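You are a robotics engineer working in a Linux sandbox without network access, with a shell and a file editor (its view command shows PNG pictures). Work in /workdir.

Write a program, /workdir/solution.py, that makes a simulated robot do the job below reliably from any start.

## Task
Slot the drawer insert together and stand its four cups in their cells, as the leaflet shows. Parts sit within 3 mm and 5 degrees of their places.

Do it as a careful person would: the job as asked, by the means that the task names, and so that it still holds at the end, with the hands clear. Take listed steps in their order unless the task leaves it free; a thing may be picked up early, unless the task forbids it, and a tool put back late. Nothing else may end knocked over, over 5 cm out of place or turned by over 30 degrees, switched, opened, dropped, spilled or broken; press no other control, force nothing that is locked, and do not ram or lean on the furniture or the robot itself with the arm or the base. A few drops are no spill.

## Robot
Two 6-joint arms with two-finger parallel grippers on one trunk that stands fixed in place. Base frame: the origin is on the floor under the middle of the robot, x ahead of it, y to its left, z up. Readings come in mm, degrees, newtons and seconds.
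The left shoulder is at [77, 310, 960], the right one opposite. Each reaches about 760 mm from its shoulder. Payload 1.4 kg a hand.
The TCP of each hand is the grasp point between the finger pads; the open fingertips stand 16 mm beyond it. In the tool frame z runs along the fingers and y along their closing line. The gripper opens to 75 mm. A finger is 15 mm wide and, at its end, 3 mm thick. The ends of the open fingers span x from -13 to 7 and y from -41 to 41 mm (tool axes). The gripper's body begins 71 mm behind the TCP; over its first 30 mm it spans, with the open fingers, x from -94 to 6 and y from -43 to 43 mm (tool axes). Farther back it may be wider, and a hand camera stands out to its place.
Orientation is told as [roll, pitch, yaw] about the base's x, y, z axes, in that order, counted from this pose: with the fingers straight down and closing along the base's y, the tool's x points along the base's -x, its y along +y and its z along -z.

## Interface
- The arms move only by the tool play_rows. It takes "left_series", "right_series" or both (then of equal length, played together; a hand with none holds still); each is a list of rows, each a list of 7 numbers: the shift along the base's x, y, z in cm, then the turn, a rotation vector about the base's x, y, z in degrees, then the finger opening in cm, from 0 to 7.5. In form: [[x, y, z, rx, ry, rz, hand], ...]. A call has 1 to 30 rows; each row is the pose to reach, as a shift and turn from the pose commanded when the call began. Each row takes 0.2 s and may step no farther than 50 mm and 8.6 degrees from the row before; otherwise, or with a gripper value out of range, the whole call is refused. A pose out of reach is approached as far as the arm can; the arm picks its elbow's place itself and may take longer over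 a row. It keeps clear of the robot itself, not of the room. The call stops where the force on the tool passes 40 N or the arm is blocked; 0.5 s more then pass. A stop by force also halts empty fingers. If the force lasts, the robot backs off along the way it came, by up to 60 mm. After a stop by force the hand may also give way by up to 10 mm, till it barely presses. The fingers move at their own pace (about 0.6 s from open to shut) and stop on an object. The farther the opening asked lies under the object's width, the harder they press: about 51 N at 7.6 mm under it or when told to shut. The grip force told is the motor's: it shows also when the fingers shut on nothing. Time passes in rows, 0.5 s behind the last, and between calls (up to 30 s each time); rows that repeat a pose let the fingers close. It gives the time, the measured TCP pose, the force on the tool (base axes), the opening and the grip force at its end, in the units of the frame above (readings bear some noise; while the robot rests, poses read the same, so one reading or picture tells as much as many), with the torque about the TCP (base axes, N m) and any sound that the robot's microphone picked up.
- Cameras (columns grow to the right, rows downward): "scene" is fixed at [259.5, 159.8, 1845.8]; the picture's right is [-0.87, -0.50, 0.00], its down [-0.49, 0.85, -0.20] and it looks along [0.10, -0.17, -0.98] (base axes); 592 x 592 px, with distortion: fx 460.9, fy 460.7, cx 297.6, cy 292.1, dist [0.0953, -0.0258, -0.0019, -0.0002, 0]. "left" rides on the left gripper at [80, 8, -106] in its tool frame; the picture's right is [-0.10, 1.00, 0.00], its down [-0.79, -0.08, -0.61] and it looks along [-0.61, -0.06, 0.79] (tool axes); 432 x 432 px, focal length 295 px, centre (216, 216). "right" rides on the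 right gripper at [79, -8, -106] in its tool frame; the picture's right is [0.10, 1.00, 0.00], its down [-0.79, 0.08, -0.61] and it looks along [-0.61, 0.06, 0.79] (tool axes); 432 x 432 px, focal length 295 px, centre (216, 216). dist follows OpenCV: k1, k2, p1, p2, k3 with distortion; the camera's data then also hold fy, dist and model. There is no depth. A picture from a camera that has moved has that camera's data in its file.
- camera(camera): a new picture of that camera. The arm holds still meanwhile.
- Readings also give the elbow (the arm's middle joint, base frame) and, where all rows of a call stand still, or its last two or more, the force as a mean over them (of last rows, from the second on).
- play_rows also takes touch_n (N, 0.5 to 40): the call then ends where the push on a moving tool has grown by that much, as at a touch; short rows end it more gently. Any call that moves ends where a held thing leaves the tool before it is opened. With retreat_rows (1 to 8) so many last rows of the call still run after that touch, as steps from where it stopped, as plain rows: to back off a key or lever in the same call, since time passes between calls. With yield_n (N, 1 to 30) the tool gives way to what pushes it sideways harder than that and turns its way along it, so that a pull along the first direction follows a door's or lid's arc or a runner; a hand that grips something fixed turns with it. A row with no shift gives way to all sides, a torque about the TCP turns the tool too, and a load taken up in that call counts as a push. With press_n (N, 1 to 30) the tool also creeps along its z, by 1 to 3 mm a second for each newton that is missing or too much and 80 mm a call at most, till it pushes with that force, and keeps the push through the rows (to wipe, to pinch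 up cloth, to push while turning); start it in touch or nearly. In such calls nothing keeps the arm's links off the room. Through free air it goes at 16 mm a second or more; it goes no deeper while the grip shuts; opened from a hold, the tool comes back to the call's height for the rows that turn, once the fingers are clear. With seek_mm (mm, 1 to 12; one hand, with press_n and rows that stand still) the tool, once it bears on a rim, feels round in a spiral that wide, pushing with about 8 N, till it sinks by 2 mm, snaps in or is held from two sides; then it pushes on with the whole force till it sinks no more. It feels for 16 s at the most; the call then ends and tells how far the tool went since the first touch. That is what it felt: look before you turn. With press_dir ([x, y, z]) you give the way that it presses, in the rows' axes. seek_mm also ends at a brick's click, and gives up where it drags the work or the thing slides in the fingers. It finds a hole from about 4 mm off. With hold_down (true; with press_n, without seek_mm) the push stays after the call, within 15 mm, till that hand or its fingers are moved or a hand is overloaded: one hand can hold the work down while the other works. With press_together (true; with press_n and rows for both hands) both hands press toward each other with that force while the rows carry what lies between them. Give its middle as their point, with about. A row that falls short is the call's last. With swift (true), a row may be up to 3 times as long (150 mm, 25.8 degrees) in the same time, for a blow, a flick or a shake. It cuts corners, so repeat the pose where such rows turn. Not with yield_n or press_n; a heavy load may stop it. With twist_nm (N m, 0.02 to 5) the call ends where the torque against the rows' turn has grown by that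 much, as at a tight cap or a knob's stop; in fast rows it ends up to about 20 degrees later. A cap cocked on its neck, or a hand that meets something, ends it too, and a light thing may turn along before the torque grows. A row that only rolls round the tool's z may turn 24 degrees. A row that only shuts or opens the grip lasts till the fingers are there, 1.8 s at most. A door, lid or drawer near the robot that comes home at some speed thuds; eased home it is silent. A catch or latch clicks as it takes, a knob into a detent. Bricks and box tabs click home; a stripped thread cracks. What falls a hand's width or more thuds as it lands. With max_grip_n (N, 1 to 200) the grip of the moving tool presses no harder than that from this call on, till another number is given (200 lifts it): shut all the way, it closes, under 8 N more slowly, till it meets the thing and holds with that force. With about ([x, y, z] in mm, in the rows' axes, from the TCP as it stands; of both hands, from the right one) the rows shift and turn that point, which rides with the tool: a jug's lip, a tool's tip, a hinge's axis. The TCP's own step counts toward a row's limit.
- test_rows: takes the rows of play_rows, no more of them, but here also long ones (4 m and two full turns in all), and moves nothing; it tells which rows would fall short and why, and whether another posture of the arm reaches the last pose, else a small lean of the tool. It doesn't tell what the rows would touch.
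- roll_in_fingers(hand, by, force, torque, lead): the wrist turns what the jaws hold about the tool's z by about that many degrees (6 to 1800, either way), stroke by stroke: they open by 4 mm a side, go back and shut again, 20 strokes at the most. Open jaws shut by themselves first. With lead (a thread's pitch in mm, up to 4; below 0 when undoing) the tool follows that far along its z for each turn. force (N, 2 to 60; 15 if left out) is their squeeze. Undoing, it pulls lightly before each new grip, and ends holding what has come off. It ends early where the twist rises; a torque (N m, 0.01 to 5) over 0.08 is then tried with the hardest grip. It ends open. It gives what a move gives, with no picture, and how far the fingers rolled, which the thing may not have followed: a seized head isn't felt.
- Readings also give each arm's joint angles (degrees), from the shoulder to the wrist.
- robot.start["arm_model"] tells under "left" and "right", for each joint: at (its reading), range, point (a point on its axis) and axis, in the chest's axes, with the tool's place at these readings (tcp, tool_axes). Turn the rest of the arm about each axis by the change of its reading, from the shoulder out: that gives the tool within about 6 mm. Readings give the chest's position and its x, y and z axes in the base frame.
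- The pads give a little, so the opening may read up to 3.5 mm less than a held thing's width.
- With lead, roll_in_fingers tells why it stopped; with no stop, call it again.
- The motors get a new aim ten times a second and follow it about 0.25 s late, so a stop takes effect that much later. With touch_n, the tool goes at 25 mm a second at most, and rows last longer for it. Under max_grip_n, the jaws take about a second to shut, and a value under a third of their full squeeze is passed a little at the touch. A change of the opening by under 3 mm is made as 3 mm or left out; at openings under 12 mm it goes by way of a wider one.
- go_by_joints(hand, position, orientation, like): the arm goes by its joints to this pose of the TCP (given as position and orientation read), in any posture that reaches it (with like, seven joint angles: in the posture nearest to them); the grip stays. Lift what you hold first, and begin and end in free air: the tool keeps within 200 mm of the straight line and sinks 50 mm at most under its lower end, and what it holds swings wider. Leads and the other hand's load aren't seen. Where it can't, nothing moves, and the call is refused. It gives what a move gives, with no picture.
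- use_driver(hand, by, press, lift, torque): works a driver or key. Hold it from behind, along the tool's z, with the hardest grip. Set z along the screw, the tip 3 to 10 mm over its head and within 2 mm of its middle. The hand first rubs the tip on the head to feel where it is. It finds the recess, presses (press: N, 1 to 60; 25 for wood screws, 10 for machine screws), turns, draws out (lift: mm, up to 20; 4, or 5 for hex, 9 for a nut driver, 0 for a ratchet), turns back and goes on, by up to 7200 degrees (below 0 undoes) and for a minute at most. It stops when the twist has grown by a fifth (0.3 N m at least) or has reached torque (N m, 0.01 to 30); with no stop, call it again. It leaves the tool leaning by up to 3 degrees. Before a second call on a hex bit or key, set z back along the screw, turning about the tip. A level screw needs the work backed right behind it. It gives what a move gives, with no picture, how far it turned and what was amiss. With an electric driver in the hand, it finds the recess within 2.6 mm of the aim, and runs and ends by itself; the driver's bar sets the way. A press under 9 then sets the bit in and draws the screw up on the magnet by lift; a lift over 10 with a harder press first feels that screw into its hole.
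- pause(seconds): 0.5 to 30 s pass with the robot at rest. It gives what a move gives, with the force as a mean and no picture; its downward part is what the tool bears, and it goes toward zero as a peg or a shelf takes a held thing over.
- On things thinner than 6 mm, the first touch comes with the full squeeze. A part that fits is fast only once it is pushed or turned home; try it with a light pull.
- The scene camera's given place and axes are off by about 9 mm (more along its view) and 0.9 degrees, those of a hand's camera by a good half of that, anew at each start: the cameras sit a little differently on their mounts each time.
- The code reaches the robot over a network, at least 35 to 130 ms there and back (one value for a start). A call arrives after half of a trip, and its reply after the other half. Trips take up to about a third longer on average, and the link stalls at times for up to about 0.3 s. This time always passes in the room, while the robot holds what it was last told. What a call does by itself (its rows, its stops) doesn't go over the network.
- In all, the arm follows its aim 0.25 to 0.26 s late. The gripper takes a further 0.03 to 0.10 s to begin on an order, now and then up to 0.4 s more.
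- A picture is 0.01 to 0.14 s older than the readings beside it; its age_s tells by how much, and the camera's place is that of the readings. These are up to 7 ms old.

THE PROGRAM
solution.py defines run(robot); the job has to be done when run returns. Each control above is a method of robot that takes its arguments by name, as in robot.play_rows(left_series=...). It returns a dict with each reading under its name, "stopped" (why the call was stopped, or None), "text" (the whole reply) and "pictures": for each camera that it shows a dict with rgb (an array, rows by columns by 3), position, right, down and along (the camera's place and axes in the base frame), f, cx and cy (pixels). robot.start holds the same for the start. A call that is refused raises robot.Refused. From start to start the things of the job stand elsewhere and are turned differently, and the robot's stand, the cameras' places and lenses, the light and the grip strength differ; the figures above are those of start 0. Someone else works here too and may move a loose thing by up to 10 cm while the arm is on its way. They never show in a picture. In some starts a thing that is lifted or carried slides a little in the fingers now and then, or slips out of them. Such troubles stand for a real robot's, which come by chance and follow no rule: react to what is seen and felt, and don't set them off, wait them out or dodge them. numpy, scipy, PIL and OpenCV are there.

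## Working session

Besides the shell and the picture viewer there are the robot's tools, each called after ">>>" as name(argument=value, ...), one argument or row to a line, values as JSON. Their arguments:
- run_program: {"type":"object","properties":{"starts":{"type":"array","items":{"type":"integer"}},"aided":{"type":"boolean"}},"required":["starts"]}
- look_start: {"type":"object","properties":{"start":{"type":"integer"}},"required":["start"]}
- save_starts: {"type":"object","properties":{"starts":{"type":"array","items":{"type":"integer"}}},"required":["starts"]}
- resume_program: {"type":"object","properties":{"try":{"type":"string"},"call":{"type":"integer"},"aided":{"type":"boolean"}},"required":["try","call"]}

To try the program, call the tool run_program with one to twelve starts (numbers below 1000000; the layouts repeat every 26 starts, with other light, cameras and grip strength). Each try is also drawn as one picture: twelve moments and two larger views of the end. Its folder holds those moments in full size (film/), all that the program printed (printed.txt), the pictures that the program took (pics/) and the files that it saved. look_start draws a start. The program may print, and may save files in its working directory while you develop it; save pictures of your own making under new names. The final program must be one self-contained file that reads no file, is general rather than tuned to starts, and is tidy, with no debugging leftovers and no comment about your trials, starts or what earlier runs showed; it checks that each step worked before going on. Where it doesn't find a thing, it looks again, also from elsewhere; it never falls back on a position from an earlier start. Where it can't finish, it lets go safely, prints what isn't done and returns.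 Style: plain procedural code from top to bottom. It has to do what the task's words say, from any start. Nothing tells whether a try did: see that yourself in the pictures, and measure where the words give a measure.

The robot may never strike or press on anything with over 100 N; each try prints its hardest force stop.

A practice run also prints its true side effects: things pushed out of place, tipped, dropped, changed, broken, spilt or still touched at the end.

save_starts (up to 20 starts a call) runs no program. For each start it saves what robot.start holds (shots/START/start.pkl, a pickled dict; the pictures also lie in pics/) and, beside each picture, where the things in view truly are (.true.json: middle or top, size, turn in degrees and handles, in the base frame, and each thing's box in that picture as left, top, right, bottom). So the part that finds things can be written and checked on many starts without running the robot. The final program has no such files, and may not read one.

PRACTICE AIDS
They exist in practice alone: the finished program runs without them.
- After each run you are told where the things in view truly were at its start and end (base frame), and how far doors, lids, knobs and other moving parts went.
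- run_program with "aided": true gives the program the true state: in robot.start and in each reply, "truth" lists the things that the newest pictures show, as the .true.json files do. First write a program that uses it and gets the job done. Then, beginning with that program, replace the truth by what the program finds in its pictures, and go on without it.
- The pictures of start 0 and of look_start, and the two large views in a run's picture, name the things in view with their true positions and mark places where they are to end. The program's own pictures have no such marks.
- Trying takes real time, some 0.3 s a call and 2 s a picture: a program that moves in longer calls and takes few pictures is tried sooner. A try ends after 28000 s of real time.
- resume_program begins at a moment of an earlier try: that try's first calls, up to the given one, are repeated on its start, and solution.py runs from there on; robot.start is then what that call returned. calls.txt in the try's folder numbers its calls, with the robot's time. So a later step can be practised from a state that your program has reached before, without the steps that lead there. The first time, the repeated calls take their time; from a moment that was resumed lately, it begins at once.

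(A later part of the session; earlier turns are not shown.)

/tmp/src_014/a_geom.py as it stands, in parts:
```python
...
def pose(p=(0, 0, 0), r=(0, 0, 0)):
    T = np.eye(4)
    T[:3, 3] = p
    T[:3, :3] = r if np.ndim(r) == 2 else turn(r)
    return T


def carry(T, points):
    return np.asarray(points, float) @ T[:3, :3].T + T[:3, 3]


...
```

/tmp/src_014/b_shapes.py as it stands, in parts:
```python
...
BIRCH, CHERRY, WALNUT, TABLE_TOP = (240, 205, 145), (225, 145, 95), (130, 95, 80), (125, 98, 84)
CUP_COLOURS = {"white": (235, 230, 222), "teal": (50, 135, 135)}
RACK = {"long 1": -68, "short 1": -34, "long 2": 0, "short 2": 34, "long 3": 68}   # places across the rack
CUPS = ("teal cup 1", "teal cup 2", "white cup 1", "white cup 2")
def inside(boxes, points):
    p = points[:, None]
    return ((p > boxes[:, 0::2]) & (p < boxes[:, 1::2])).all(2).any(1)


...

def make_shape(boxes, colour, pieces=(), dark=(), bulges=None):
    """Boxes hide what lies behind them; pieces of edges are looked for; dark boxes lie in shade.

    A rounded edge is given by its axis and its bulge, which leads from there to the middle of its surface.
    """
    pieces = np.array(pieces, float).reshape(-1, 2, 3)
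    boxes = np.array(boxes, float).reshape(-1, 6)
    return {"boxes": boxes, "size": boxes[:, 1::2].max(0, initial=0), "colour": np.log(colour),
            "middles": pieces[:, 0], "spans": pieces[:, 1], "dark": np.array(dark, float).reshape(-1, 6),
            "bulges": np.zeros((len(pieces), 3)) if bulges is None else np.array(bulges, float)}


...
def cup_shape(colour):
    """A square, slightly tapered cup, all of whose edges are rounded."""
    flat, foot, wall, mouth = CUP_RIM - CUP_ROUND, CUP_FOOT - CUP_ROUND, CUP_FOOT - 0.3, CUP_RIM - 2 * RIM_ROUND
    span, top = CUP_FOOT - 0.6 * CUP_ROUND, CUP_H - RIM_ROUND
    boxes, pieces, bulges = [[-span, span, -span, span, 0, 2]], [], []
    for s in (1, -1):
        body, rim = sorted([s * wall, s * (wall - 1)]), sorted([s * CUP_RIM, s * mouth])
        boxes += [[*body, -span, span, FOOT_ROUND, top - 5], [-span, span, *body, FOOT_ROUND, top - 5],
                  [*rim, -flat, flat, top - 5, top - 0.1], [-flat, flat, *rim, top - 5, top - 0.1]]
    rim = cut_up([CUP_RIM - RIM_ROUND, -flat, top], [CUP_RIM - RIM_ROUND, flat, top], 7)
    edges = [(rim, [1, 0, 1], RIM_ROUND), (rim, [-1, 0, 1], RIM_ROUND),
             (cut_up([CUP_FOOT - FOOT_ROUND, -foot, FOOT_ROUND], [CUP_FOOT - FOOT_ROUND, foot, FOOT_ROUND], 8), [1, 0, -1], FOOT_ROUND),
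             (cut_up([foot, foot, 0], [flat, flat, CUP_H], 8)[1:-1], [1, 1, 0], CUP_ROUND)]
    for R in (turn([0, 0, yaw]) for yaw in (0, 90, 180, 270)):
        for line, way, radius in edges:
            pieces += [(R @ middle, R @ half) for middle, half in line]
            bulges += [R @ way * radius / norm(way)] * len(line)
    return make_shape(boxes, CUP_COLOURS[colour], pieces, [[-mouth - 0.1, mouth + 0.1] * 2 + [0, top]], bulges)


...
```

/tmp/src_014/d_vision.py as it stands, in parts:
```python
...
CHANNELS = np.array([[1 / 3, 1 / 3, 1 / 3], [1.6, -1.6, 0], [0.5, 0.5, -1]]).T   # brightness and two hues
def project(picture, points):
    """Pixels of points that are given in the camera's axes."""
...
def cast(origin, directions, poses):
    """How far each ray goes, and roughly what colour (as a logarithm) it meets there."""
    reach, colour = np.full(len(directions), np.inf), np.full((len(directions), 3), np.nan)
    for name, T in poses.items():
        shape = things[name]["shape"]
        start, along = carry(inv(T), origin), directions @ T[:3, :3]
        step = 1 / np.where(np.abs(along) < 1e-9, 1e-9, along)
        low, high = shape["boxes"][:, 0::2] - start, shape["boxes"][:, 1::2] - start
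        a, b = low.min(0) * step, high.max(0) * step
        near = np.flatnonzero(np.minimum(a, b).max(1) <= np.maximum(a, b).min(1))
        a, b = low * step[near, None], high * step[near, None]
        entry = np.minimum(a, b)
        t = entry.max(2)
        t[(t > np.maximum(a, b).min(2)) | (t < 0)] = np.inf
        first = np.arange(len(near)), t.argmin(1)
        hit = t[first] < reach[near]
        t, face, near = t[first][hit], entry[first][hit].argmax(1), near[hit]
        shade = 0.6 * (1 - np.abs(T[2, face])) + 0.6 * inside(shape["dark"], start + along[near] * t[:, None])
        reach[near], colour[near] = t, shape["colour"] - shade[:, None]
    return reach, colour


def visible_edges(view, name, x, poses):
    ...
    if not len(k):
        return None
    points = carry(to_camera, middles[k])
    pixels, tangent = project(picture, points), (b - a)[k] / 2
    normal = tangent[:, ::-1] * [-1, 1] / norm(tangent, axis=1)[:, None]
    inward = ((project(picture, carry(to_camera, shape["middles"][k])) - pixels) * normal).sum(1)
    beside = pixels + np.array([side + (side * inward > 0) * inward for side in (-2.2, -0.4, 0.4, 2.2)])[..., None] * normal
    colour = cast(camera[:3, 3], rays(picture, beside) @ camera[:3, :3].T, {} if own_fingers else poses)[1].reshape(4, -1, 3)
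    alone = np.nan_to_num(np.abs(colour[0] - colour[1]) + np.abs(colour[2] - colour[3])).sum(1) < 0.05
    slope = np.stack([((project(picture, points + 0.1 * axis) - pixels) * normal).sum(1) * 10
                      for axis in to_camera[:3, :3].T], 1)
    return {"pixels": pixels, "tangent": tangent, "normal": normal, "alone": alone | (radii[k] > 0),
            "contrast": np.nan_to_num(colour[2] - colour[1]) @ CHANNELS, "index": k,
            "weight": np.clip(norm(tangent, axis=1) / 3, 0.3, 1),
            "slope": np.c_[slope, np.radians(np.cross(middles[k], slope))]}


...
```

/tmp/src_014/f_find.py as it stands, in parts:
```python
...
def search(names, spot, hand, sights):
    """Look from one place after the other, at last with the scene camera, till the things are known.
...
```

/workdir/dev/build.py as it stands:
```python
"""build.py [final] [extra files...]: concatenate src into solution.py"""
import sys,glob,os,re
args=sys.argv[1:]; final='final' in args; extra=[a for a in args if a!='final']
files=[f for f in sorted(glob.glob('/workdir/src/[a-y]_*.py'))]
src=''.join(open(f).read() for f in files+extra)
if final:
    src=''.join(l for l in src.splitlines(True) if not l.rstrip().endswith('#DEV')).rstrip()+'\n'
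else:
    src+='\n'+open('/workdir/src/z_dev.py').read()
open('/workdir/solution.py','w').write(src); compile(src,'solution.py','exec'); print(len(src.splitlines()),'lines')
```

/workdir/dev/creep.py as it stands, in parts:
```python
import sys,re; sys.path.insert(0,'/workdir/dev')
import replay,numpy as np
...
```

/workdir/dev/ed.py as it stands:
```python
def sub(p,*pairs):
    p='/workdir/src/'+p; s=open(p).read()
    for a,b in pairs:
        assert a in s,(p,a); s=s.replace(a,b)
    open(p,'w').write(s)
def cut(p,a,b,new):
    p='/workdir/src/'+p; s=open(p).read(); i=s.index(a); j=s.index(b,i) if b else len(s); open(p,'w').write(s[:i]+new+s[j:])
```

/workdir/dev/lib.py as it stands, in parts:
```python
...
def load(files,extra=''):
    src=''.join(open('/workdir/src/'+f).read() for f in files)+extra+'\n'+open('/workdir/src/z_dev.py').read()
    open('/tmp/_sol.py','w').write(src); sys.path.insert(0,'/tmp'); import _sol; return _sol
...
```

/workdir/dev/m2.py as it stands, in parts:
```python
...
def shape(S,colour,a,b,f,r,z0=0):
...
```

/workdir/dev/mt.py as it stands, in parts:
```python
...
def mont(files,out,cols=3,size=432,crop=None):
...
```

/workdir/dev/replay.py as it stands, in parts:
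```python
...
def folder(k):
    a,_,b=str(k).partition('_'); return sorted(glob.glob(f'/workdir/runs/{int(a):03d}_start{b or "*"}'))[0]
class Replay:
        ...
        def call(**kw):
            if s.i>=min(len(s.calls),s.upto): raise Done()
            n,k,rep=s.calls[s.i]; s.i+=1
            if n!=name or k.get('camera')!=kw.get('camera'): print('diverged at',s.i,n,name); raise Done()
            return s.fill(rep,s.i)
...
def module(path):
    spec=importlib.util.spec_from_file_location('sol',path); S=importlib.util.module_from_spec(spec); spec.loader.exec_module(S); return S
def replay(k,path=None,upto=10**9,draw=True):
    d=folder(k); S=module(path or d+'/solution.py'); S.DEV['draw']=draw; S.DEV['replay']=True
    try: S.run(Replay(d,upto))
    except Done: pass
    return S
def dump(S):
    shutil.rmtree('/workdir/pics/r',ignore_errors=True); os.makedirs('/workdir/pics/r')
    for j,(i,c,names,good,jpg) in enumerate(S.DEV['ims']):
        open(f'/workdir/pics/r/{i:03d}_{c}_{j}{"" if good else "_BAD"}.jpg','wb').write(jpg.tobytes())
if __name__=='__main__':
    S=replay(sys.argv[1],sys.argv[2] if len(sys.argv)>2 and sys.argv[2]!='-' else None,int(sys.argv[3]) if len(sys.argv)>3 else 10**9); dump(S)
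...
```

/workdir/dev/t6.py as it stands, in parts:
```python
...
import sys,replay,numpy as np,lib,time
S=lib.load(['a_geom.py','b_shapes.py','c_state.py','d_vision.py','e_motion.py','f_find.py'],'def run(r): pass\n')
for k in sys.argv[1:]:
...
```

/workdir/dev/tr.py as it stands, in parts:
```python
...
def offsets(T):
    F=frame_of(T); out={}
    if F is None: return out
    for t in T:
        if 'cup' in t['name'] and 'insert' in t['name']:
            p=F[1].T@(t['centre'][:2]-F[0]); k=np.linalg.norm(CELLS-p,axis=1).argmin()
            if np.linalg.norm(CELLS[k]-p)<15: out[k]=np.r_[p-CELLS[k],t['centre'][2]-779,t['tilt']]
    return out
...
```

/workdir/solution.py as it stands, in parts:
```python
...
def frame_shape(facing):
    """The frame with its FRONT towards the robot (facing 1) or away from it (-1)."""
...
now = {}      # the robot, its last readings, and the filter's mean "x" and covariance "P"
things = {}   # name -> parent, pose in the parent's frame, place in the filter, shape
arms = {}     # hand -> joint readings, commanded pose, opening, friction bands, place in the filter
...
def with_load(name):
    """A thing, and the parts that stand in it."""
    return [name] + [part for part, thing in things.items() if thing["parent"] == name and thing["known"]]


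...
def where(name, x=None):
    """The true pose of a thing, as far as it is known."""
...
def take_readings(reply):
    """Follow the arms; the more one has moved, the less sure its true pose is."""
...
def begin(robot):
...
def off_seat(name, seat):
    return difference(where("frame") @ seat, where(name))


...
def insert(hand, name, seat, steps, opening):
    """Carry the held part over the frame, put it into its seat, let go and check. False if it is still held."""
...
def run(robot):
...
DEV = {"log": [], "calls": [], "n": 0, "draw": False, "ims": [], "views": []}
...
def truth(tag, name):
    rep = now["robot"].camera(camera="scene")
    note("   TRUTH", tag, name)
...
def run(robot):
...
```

View /workdir/pics/m.png

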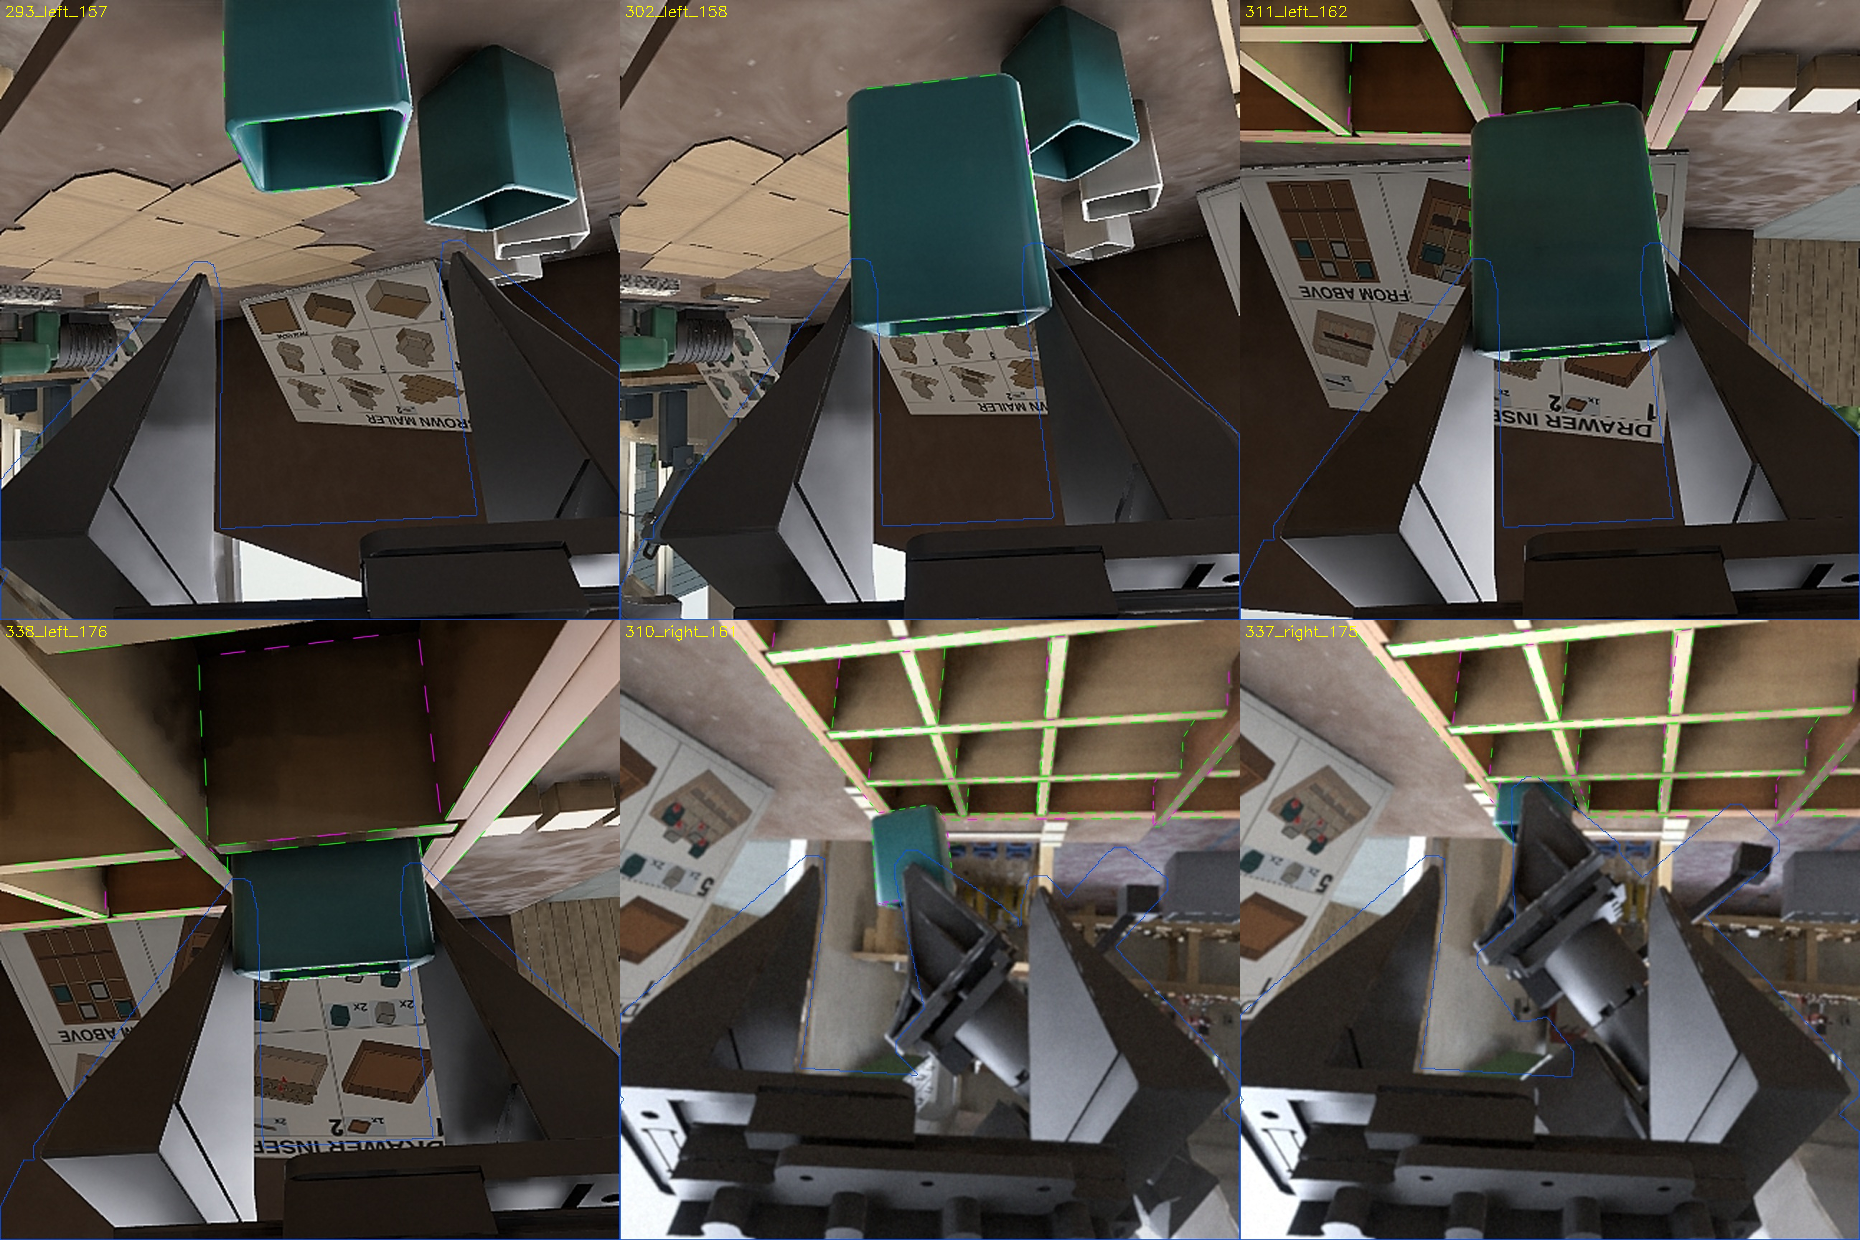

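```bash
cd /workdir && cat > dev/ih.py <<'E'
import sys,glob,re
for d in sorted(glob.glob(f'/workdir/runs/{int(sys.argv[1]):03d}_start*')):
    cur=None
    for l in open(d+'/log.txt'):
        l=re.sub(r'\s+',' ',l)
        if ' plan ' in l: plan=l.split('plan')[1].split()[3:7]
        m=re.search(r'grip (\w+ cup \d) .* gap (.*)',l)
        if m: cur=m[1]; gap=m[2]; ih=[]
        if cur and 'in hand' in l: v=[float(x) for x in l.split('in hand')[1].strip(' []').split()]; ih.append((v[0],v[2],v[4]))
        if cur and 'SEAT' in l: print(d.split('start')[1],cur[:5],*plan,gap,ih[0],ih[-1]); cur=None
E
python3 dev/ih.py 15 | sort -k2,2 -k6,6n
```

```text
120 teal  right 0 0 20 51.10 39.80  (0.37, 0.61, 0.38) (-0.8, 0.12, 1.46)
127 teal  right 0 0 20 50.80 40.50  (-0.74, -0.43, 0.29) (-1.85, -1.16, 1.43)
109 teal  right 0 0 25 50.90 42.00  (-2.73, -0.56, 0.39) (-3.61, -1.16, 1.39)
110 teal  right 3 0 30 51.10 39.70  (-0.68, 1.28, 0.88) (-1.75, 0.95, 1.81)
117 teal  right 0 0 30 51.20 41.60  (1.5, 0.12, 0.46) (0.92, 0.0, 0.83)
125 teal  right 0 0 30 51.00 43.20  (-1.75, 2.26, 0.14) (-2.87, 2.48, 0.47)
128 teal  right 0 0 30 51.00 41.60  (-1.57, 1.83, 0.55) (-3.02, 2.12, 1.0)
107 teal  right 3 0 35 51.10 44.40  (0.6, -0.69, 1.44) (-0.45, -0.38, 1.6)
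125 teal  right 3 0 35 51.00 42.80  (-2.67, 3.12, 0.15) (-5.9, 3.86, 0.7)
108 teal  right 3 0 40 51.10 42.90  (1.48, 0.85, 0.83) (1.07, 0.85, 0.96)
109 teal  left 3 0 40 50.90 42.50  (-4.89, 2.51, 0.63) (-7.68, 2.85, 1.09)
122 teal  right 0 0 40 51.00 41.50  (0.72, -0.61, 0.89) (-0.53, -0.42, 1.15)
107 teal  right 3 0 45 51.10 45.70  (0.55, 0.0, 0.98) (-2.59, 0.35, 1.42)
108 teal  left 3 0 45 51.10 44.10  (-2.0, 6.2, 1.22) (-4.14, 6.78, 2.33)
110 teal  left 3 0 45 51.00 39.40  (-5.05, 4.07, 0.81) (-7.43, 4.23, 0.92)
117 teal  left 3 0 45 51.20 41.20  (0.57, 2.95, -1.08) (-2.17, 3.25, -0.95)
119 teal  right 3 0 45 51.10 40.60  (-3.06, 0.71, 3.56) (-6.89, 1.32, 3.77)
127 teal  left 3 0 45 51.00 40.30  (-2.45, 10.05, -1.43) (-5.38, 10.08, -1.4)
128 teal  left 3 0 45 51.00 40.80  (-4.6, 4.37, 0.92) (-6.41, 4.52, 1.11)
119 teal  right 0 0 50 51.00 40.70  (-0.96, -0.09, 1.35) (-1.12, -0.1, 1.42)
120 teal  right 0 0 50 51.10 40.30  (0.29, -0.6, 1.2) (-3.75, 0.29, 2.54)
122 teal  right 3 0 50 51.20 41.60  (-1.98, 0.13, 1.28) (-6.52, 0.13, 4.2)
107 white right 0 0 20 50.80 45.60  (0.45, -1.02, 0.2) (0.59, -0.47, -0.32)
125 white right 3 0 20 51.00 44.20  (1.45, 0.78, -0.18) (1.22, 1.3, -0.5)
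107 white right 3 0 25 50.80 44.20  (1.54, -0.6, 0.24) (1.8, -0.1, -0.35)
122 white right 0 0 25 50.80 41.50  (-0.58, -1.16, 0.59) (-0.33, -0.62, -0.03)
122 white right 0 0 25 51.00 42.00  (0.32, -0.73, 0.12) (1.11, -0.87, -0.25)
108 white right 0 0 30 51.10 43.30  (0.15, -0.78, 0.35) (0.53, -0.63, -0.03)
110 white right 0 0 30 51.00 39.90  (0.62, -1.78, 0.88) (0.63, -1.51, 0.56)
119 white right 0 0 30 51.00 40.80  (0.24, -0.41, 0.08) (0.62, -0.02, -0.41)
127 white right 3 0 30 51.00 40.80  (0.84, -0.69, 0.14) (1.15, -0.39, -0.37)
128 white left 3 0 30 51.00 41.20  (-0.54, 0.85, 0.03) (0.53, 0.89, -0.65)
108 white right 0 0 35 51.10 42.70  (-0.53, -0.44, 0.22) (-0.05, -0.43, -0.08)
110 white right 0 0 35 51.10 40.20  (-0.18, -7.22, 1.13) (0.41, -6.57, 0.15)
117 white right 0 0 35 51.20 40.50  (-2.91, -0.76, 3.73) (-2.2, -0.13, 2.65)
117 white right 0 0 35 51.20 40.70  (0.26, -1.02, 0.26) (0.68, -0.78, -0.23)
120 white right 0 0 35 51.10 39.90  (-0.06, -1.1, 0.9) (1.73, 0.59, -1.84)
120 white right 3 0 35 50.80 39.80  (0.39, -1.26, 0.83) (0.42, -0.78, 0.27)
109 white right 3 0 40 50.90 41.30  (0.13, -1.23, 1.55) (0.16, -0.42, 0.35)
109 white right 0 0 45 50.90 42.70  (0.44, -0.9, 0.97) (1.06, -0.34, -0.22)
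127 white right 0 0 45 51.00 40.50  (0.17, -0.37, 0.3) (0.3, -0.13, -0.19)
128 white left 3 0 45 51.00 41.50  (-0.08, -0.07, 1.36) (0.9, 0.71, -0.19)
119 white right 3 0 50 51.10 40.00  (3.31, -0.5, 0.61) (3.88, 0.13, -0.73)
125 white right 3 0 50 51.00 43.00  (-7.54, 4.34, 0.42) (-7.79, 4.27, 0.5)
```

```bash
cd /workdir && cat > dev/zoom.py <<'E'
"""zoom.py run_start call[,call..] : enlarged crops round the cup with the fitted edges"""
import sys; sys.path.insert(0,'/workdir/dev')
import replay,cv2,numpy as np,mt
def crops(k,calls,path=None,size=620):
    d=replay.folder(k); S=replay.module(path or d+'/solution.py'); S.DEV['replay']=True; out={}
    old=S.trace_fit
    def tf(view,found,fit):
        old(view,found,fit); n=len(S.DEV['calls'])
        if n in calls:
            names=list(found); owners=list({p:nm for nm in names for p in S.with_load(nm)}|{nm:nm for nm in names})
            cup=[nm for nm in names if 'cup' in nm][-1]; e=fit['edges']; m=e['owner']==owners.index(cup)
            if not m.any(): return
            P=e['pixels'][m]; c=(P.min(0)+P.max(0))/2; r=(P.max(0)-P.min(0)).max()/2+14; s=size/(2*r)
            M=np.array([[s,0,size/2-s*c[0]],[0,s,size/2-s*c[1]]]); im=cv2.warpAffine(view['picture']['rgb'][...,::-1].copy(),M,(size,size),flags=cv2.INTER_CUBIC)
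            im=(255*(im/255.)**.7).astype(np.uint8)
            f=lambda q:tuple(np.rint((M[:,:2]@q+M[:,2])*16).astype(int).tolist())
            for p,t,su in zip(e['pixels'],e['tangent'],fit['support']): cv2.line(im,f(p-t*.5),f(p+t*.5),(0,255,0) if su>.4 else (255,0,255),1,cv2.LINE_AA,4)
            cv2.putText(im,f'{k} {n}',(4,16),0,.5,(0,255,255),1); out[n]=im
    S.trace_fit=tf
    try: S.run(replay.Replay(d,max(calls)))
    except replay.Done: pass
    return [out[n] for n in calls if n in out]
if __name__=='__main__':
    ims=[]
    for a in sys.argv[1:]:
        k,c=a.split(':'); ims+=crops(k,[int(v) for v in c.split(',')])
    mt.mont(ims,'/workdir/pics/m.png',3,620)
E
grep -n -B2 "SEAT white cup 1" runs/015_start127/log.txt | cut -c1-100; grep -B3 "SEAT teal cup 2" runs/015_start127/log.txt | cut -c1-100; python3 dev/zoom.py 15_127:311,338,337,344,392,450
```

```text
439-[450 627s]   fit left u0.8 frame:266/342 whitecup1:25/27
440-[451 627s]    TRUTH risen white cup 1
441:[451 627s]    SEAT white cup 1 [ 1.25 -0.69  0.14] [-0.1   0.02 -0.12] True
[389 546s]    TRUTH open teal cup 2
[392 550s]   fit left u1.4 frame:259/306 tealcup2:21/27
[393 550s]    TRUTH risen teal cup 2
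[393 550s]    SEAT teal cup 2 [ 2.08 -1.03  0.2 ] [-0.12  0.05 -0.18] True
```

View /workdir/pics/m.png

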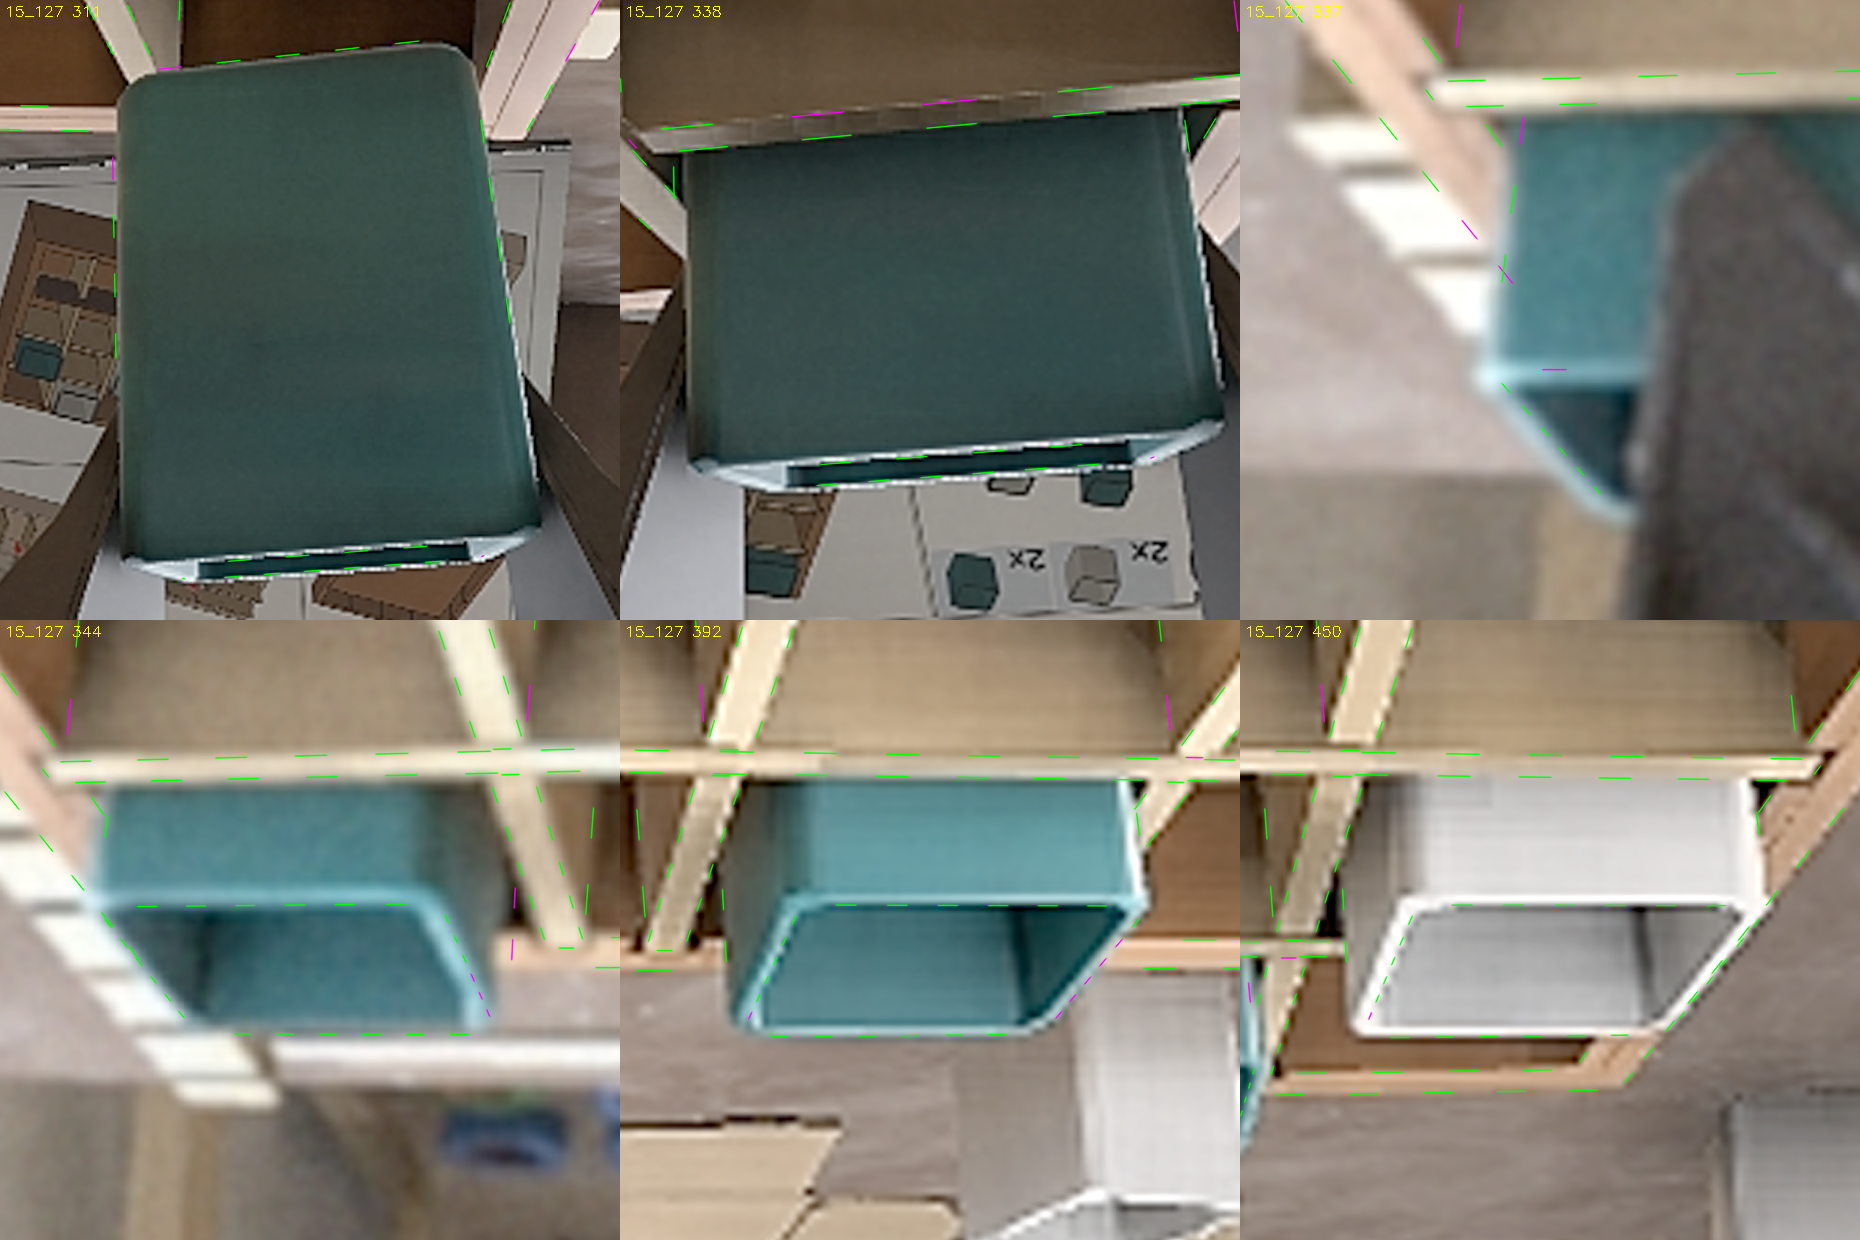

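```bash
cd /workdir && cat > dev/ops.py <<'E'
"""ops.py run_start...: record, for each cup, the filter's state at the grip and the vision steps up to the seat check"""
import sys,copy,pickle; sys.path.insert(0,'/workdir/dev')
import replay,tr,numpy as np
def record(k):
    d=replay.folder(k); S=replay.module(d+'/solution.py'); S.DEV['replay']=True; R=replay.Replay(d); eps=[]; st={'depth':0,'cur':None}
    def wrapf(name):
        f=getattr(S,name)
        def g(*a,**kw):
            if st['depth']==0 and st['cur'] is not None: st['cur']['ops'].append((name,R.i,() if name=='take_readings' else copy.deepcopy(a)))
            st['depth']+=1
            try: return f(*a,**kw)
            finally: st['depth']-=1
        setattr(S,name,g)
    for n in ('watch','look','allow_slide','put','take_readings','loosen'): wrapf(n)
    take=S.take
    def take2(hand,name,*a):
        st['cur']=None; take(hand,name,*a)
        if name in S.CUPS:
            st['cur']={'run':k,'name':name,'hand':hand,'ops':[],'facing':S.now['facing'],'state':copy.deepcopy(({q:v for q,v in S.now.items() if q not in('robot',)},{n:{q:v for q,v in t.items() if q!='shape'} for n,t in S.things.items()},S.arms))}
            st['cur']['state'][0]['reply'].pop('pictures',None)
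    S.take=take2; truth=S.truth
    def truth2(tag,name):
        truth(tag,name)
        if st['cur'] and tag in('held','risen'):
            seat=S.things[name]['places'][1][1]; o=tr.offsets(tr.things(R.calls[R.i-1][2])); j=np.linalg.norm(tr.CELLS-seat[:2,3],axis=1).argmin()
            st['cur']['ops'].append(('truth',R.i,(tag,seat,o.get(j))))
            if tag=='risen': eps.append(st['cur']); st['cur']=None
    S.truth=truth2
    try: S.run(R)
    except replay.Done: pass
    pickle.dump(eps,open(f'/tmp/ops_{k}.pkl','wb')); print(k,len(eps),flush=True)
for k in sys.argv[1:]: record(k)
E
export OMP_NUM_THREADS=1 OPENBLAS_NUM_THREADS=1
(python3 dev/ops.py 15_107 15_108 15_109 15_110 15_117 15_119 > /tmp/o1.txt 2>&1 &) ; timeout 560 python3 dev/ops.py 15_120 15_122 15_125 15_127 15_128; cat /tmp/o1.txt
```

```text
All dividers, the bar and the cups are in their places.
15_120 4
All dividers, the bar and the cups are in their places.
15_122 4
All dividers, the bar and the cups are in their places.
15_125 4
All dividers, the bar and the cups are in their places.
15_127 4
All dividers, the bar and the cups are in their places.
15_107 4
All dividers, the bar and the cups are in their places.
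15_108 4
All dividers, the bar and the cups are in their places.
15_109 4
All dividers, the bar and the cups are in their places.
15_110 4
All dividers, the bar and the cups are in their places.
15_117 4
```

```bash
cd /workdir && cat > dev/ev.py <<'E'
"""ev.py [solution]: rerun the recorded cup vision steps with other code; errors against the truth"""
import os; os.environ['OMP_NUM_THREADS']=os.environ['OPENBLAS_NUM_THREADS']='1'
import sys,glob,copy,pickle; sys.path.insert(0,'/workdir/dev')
import replay,numpy as np,cv2
from multiprocessing import Pool
cv2.setNumThreads(1)
PATH=sys.argv[1] if len(sys.argv)>1 and __name__=='__main__' else '/workdir/solution.py'
def setup(S,ep,R):
    S.begin(R); n,t,a=copy.deepcopy(ep['state']); S.now.update(n); S.arms.update(a)
    for k,v in t.items(): S.things[k].update(v)
    S.things['frame']['shape']=S.frame_shape(ep['facing'])
def episode(S,ep,R):
    setup(S,ep,R); out={}
    for op,i,a in ep['ops']:
        R.i=i
        if op=='take_readings': S.take_readings(R.calls[i-1][2])
        elif op=='truth':
            tag,seat,o=a; m=S.off_seat(ep['name'],seat)
            if o is not None: out[tag]=np.r_[seat[:3,:3]@m[:3]+(seat[:3,:3]@np.cross(np.radians(m[3:]),[0,0,33]))-o[:3],np.hypot(*m[3:5]),o[3]]
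        else: getattr(S,op)(*a)
    return out
def one(f):
    S=replay.module(PATH); S.DEV['replay']=True; eps=pickle.load(open(f,'rb')); R=replay.Replay(replay.folder(eps[0]['run']))
    return [(ep['run'],ep['name'],ep['hand'],episode(S,ep,R)) for ep in eps if len(sys.argv)<3 or sys.argv[2] in ep['name']]
if __name__=='__main__':
    np.set_printoptions(precision=2,suppress=True,linewidth=200)
    res=sum(Pool(2).map(one,sorted(glob.glob('/tmp/ops_*.pkl')),1),[]); pickle.dump(res,open('/tmp/ev.pkl','wb'))
    for col in('teal','white'):
        for tag in('held','risen'):
            E=np.array([r[3][tag]*[1,1 if r[2]=='right' else -1,1,1,1] for r in res if col in r[1] and tag in r[3]])
            if len(E): print(col,tag,len(E),'mean',E.mean(0),'sd',E[:,:3].std(0),'max',np.abs(E[:,:2]).max(0))
E
sleep 60; cat /tmp/o1.txt | tail -2; ls /tmp/ops_*; time python3 dev/ev.py
```

```text
All dividers, the bar and the cups are in their places.
15_117 4
/tmp/ops_15_107.pkl
/tmp/ops_15_108.pkl
/tmp/ops_15_109.pkl
/tmp/ops_15_110.pkl
/tmp/ops_15_117.pkl
/tmp/ops_15_120.pkl
/tmp/ops_15_122.pkl
/tmp/ops_15_125.pkl
/tmp/ops_15_127.pkl
teal held 18 mean [-1.49  0.01  0.04  0.16  1.67] sd [1.19 0.49 0.39] max [3.58 1.4 ]
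teal risen 18 mean [-1.46 -0.99  0.08  0.07  0.  ] sd [1.08 0.5  0.09] max [3.25 2.04]
white held 18 mean [ 0.04 -0.11  0.59  0.28  0.17] sd [0.43 0.35 0.38] max [0.92 0.63]
white risen 18 mean [ 0.46 -0.96  0.15  0.06  0.  ] sd [0.45 0.64 0.05] max [1.24 2.17]
real	3m41.091s
user	6m32.989s
sys	0m0.753s
```

```bash
cd /workdir && pkill -f ops.py; cp /tmp/ev.pkl /tmp/ev_old.pkl; python3 - <<'E'
import sys; sys.path.insert(0,'dev')
from ed import *
sub('b_shapes.py',
('''CUP_COLOURS = {"white": (235, 230, 222), "teal": (50, 135, 135)}''','''CUP_COLOURS = {"white": (235, 230, 222), "teal": (50, 135, 135)}
GLOSS, BACKGROUND = (190, 220, 225), (115, 110, 105)'''),
('''def make_shape(boxes, colour, pieces=(), dark=(), bulges=None):
    """Boxes hide what lies behind them; pieces of edges are looked for; dark boxes lie in shade.
''','''def make_shape(boxes, colour, pieces=(), dark=(), bulges=None, glossy=np.inf):
    """Boxes hide what lies behind them, and pieces of edges are looked for.

    The dark boxes lie in shade; above the glossy height the surface mirrors the lamps.'''),
('''    A rounded edge is given''','''    A rounded edge is given'''),
('''"colour": np.log(colour),
''','''"colour": np.log(colour), "glossy": glossy,
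'''),
('''+ [0, top]], bulges)''','''+ [0, top]], bulges, top - 1.5)'''))
sub('d_vision.py',
('''np.full((len(directions), 3), np.nan)''','''np.tile(np.log(BACKGROUND), (len(directions), 1))'''),
('''        shade = 0.6 * (1 - np.abs(T[2, face])) + 0.6 * inside(shape["dark"], start + along[near] * t[:, None])
        reach[near], colour[near] = t, shape["colour"] - shade[:, None]
''','''        points = start + along[near] * t[:, None]
        shade = 0.6 * (1 - np.abs(T[2, face])) + 0.6 * inside(shape["dark"], points)
        reach[near] = t
        colour[near] = np.where(points[:, 2:] > shape["glossy"], np.log(GLOSS), shape["colour"] - shade[:, None])
'''),
('''np.nan_to_num(np.abs(colour[0] - colour[1]) + np.abs(colour[2] - colour[3])).sum(1)''','''(np.abs(colour[0] - colour[1]) + np.abs(colour[2] - colour[3])).sum(1)'''),
('''np.nan_to_num(colour[2] - colour[1]) @ CHANNELS''','''(colour[2] - colour[1]) @ CHANNELS'''))
E
sed -n '/^def make_shape/,/^    pieces = /p' src/b_shapes.py; python3 dev/build.py; cp solution.py /tmp/sA.py; time python3 dev/ev.py /tmp/sA.py teal
```

```text
def make_shape(boxes, colour, pieces=(), dark=(), bulges=None, glossy=np.inf):
    """Boxes hide what lies behind them, and pieces of edges are looked for.

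    The dark boxes lie in shade; above the glossy height the surface mirrors the lamps.
    A rounded edge is given by its axis and its bulge, which leads from there to the middle of its surface.
    """
    pieces = np.array(pieces, float).reshape(-1, 2, 3)
1707 lines
teal held 20 mean [-0.7   0.03  0.53  1.39  1.6 ] sd [1.13 0.47 0.55] max [3.11 1.36]
teal risen 20 mean [-1.   -1.01  0.1   0.06  0.  ] sd [1.31 0.47 0.1 ] max [3.24 2.03]
real	1m51.942s
user	3m24.926s
sys	0m0.571s
```

```bash
cd /workdir && cat > dev/ev2.py <<'E'
"""cache the state before the last look of each episode (needs the old solution)"""
import os; os.environ['OMP_NUM_THREADS']=os.environ['OPENBLAS_NUM_THREADS']='1'
import sys,glob,copy,pickle; sys.path.insert(0,'/workdir/dev')
import replay,ev,numpy as np
from multiprocessing import Pool
def one(f):
    S=replay.module('/tmp/sA.py'); S.DEV['replay']=True; eps=pickle.load(open(f,'rb')); R=replay.Replay(replay.folder(eps[0]['run'])); out=[]
    for ep in eps:
        k=max(j for j,o in enumerate(ep['ops']) if o[0]=='look')
        ev.episode(S,{**ep,'ops':ep['ops'][:k]},R)
        st=copy.deepcopy(({q:v for q,v in S.now.items() if q not in('robot','reply')},{n:{q:v for q,v in t.items() if q!='shape'} for n,t in S.things.items()},S.arms))
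        st[0]['reply']={q:v for q,v in S.now['reply'].items() if q!='pictures'}
        out.append({**ep,'state':st,'ops':ep['ops'][k:]})
    pickle.dump(out,open(f.replace('ops_','last_'),'wb'))
Pool(2).map(one,sorted(glob.glob('/tmp/ops_*.pkl')),1)
E
python3 dev/ev2.py; sed -i "s#glob.glob('/tmp/ops_\*.pkl')),1),\[\])#glob.glob('/tmp/'+os.environ.get('SET','ops')+'_*.pkl')),1),[])#" dev/ev.py; time SET=last python3 dev/ev.py /tmp/sA.py; python3 - <<'E'
import pickle,numpy as np
np.set_printoptions(precision=1,suppress=True)
for r in pickle.load(open('/tmp/ev.pkl','rb')):
    if 'teal' in r[1]: print(r[0],r[1],r[2],r[3]['risen'][:2])
E
```

```text
teal risen 20 mean [-1.   -1.01  0.1   0.06  0.  ] sd [1.31 0.47 0.1 ] max [3.24 2.03]
white risen 20 mean [ 0.47 -0.99  0.14  0.06  0.  ] sd [0.44 0.63 0.05] max [1.23 2.16]
15_107 teal cup 1 right [-0.9 -1.6]
15_107 teal cup 2 right [-0.1 -2. ]
15_108 teal cup 1 left [-0.8  1. ]
15_108 teal cup 2 right [ 0.5 -0.3]
15_109 teal cup 1 left [-2.3  1.2]
15_109 teal cup 2 right [-2.4 -1.4]
15_110 teal cup 1 left [-1.2  1. ]
15_110 teal cup 2 right [ 0.2 -1.2]
15_117 teal cup 1 left [-0.2  1.6]
15_117 teal cup 2 right [ 0.  -1.4]
15_119 teal cup 1 right [ 1.4 -1.2]
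15_119 teal cup 2 right [-3.  -0.7]
15_120 teal cup 2 right [-0.5 -0.9]
15_120 teal cup 1 right [ 0.3 -1. ]
15_122 teal cup 2 right [-3.2 -0.9]
15_122 teal cup 1 right [-1.6 -0.5]
15_125 teal cup 1 right [-2.2 -0.2]
15_125 teal cup 2 right [-1.2 -0.5]
15_127 teal cup 1 left [-3.   1.1]
15_127 teal cup 2 right [ 0.1 -0.4]
real	0m16.172s
user	0m30.250s
sys	0m0.288s
```

```bash
cd /workdir && cat > dev/zl.py <<'E'
"""zl.py solution run:name ...: crops of the last look, with the fitted (green) and true (red) rim axis"""
import sys,pickle; sys.path.insert(0,'/workdir/dev')
import replay,ev,cv2,numpy as np,mt
S=replay.module(sys.argv[1]); S.DEV['replay']=True; ims=[]; size=460
for a in sys.argv[2:]:
    k,nm=a.split(':'); ep=[e for e in pickle.load(open(f'/tmp/last_{k}.pkl','rb')) if e['name'].replace(' cup ','')==nm][0]
    R=replay.Replay(replay.folder(k)); got={}
    S.trace_fit=lambda view,found,fit: got.update(view=view,fit=fit,found=found)
    out=ev.episode(S,ep,R); view,fit=got['view'],got['fit']; e=fit['edges']; m=e['owner']==e['owner'].max()
    seat,o=ep['ops'][-1][2][1:]; C=np.linalg.inv(S.where(view['camera']))@S.where('frame')@S.pose([*o[:2],0])@seat
    h=S.CUP_RIM-1.35; ring=S.project(view['picture'],S.carry(C,[[x,y,64.65] for x,y in((h,h),(h,-h),(-h,-h),(-h,h))]))
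    c=(ring.min(0)+ring.max(0))/2; r=(ring.max(0)-ring.min(0)).max()/2+8; s=size/(2*r)
    M=np.array([[s,0,size/2-s*c[0]],[0,s,size/2-s*c[1]]]); im=cv2.warpAffine(view['picture']['rgb'][...,::-1].copy(),M,(size,size),flags=cv2.INTER_CUBIC)
    f=lambda q:tuple(np.rint((M[:,:2]@q+M[:,2])*16).astype(int).tolist())
    for p,t,su in zip(e['pixels'],e['tangent'],fit['support']): cv2.line(im,f(p-t*.5),f(p+t*.5),(0,255,0) if su>.4 else (255,0,255),1,cv2.LINE_AA,4)
    for i in range(4):
        for u in (.2,.5,.8): cv2.circle(im,f(ring[i]*u+ring[i-1]*(1-u)),24,(0,0,255),-1,cv2.LINE_AA,4)
    cv2.putText(im,f"{a} {np.round(out['risen'][:2],1)}",(4,16),0,.5,(0,255,255),1); ims.append(im)
mt.mont(ims,'/workdir/pics/m.png',3,size)
E
python3 dev/zl.py /tmp/sA.py 15_109:teal1 15_109:teal2 15_119:teal2 15_122:teal2 15_125:teal1 15_127:teal1
```

```text
(no output)
```

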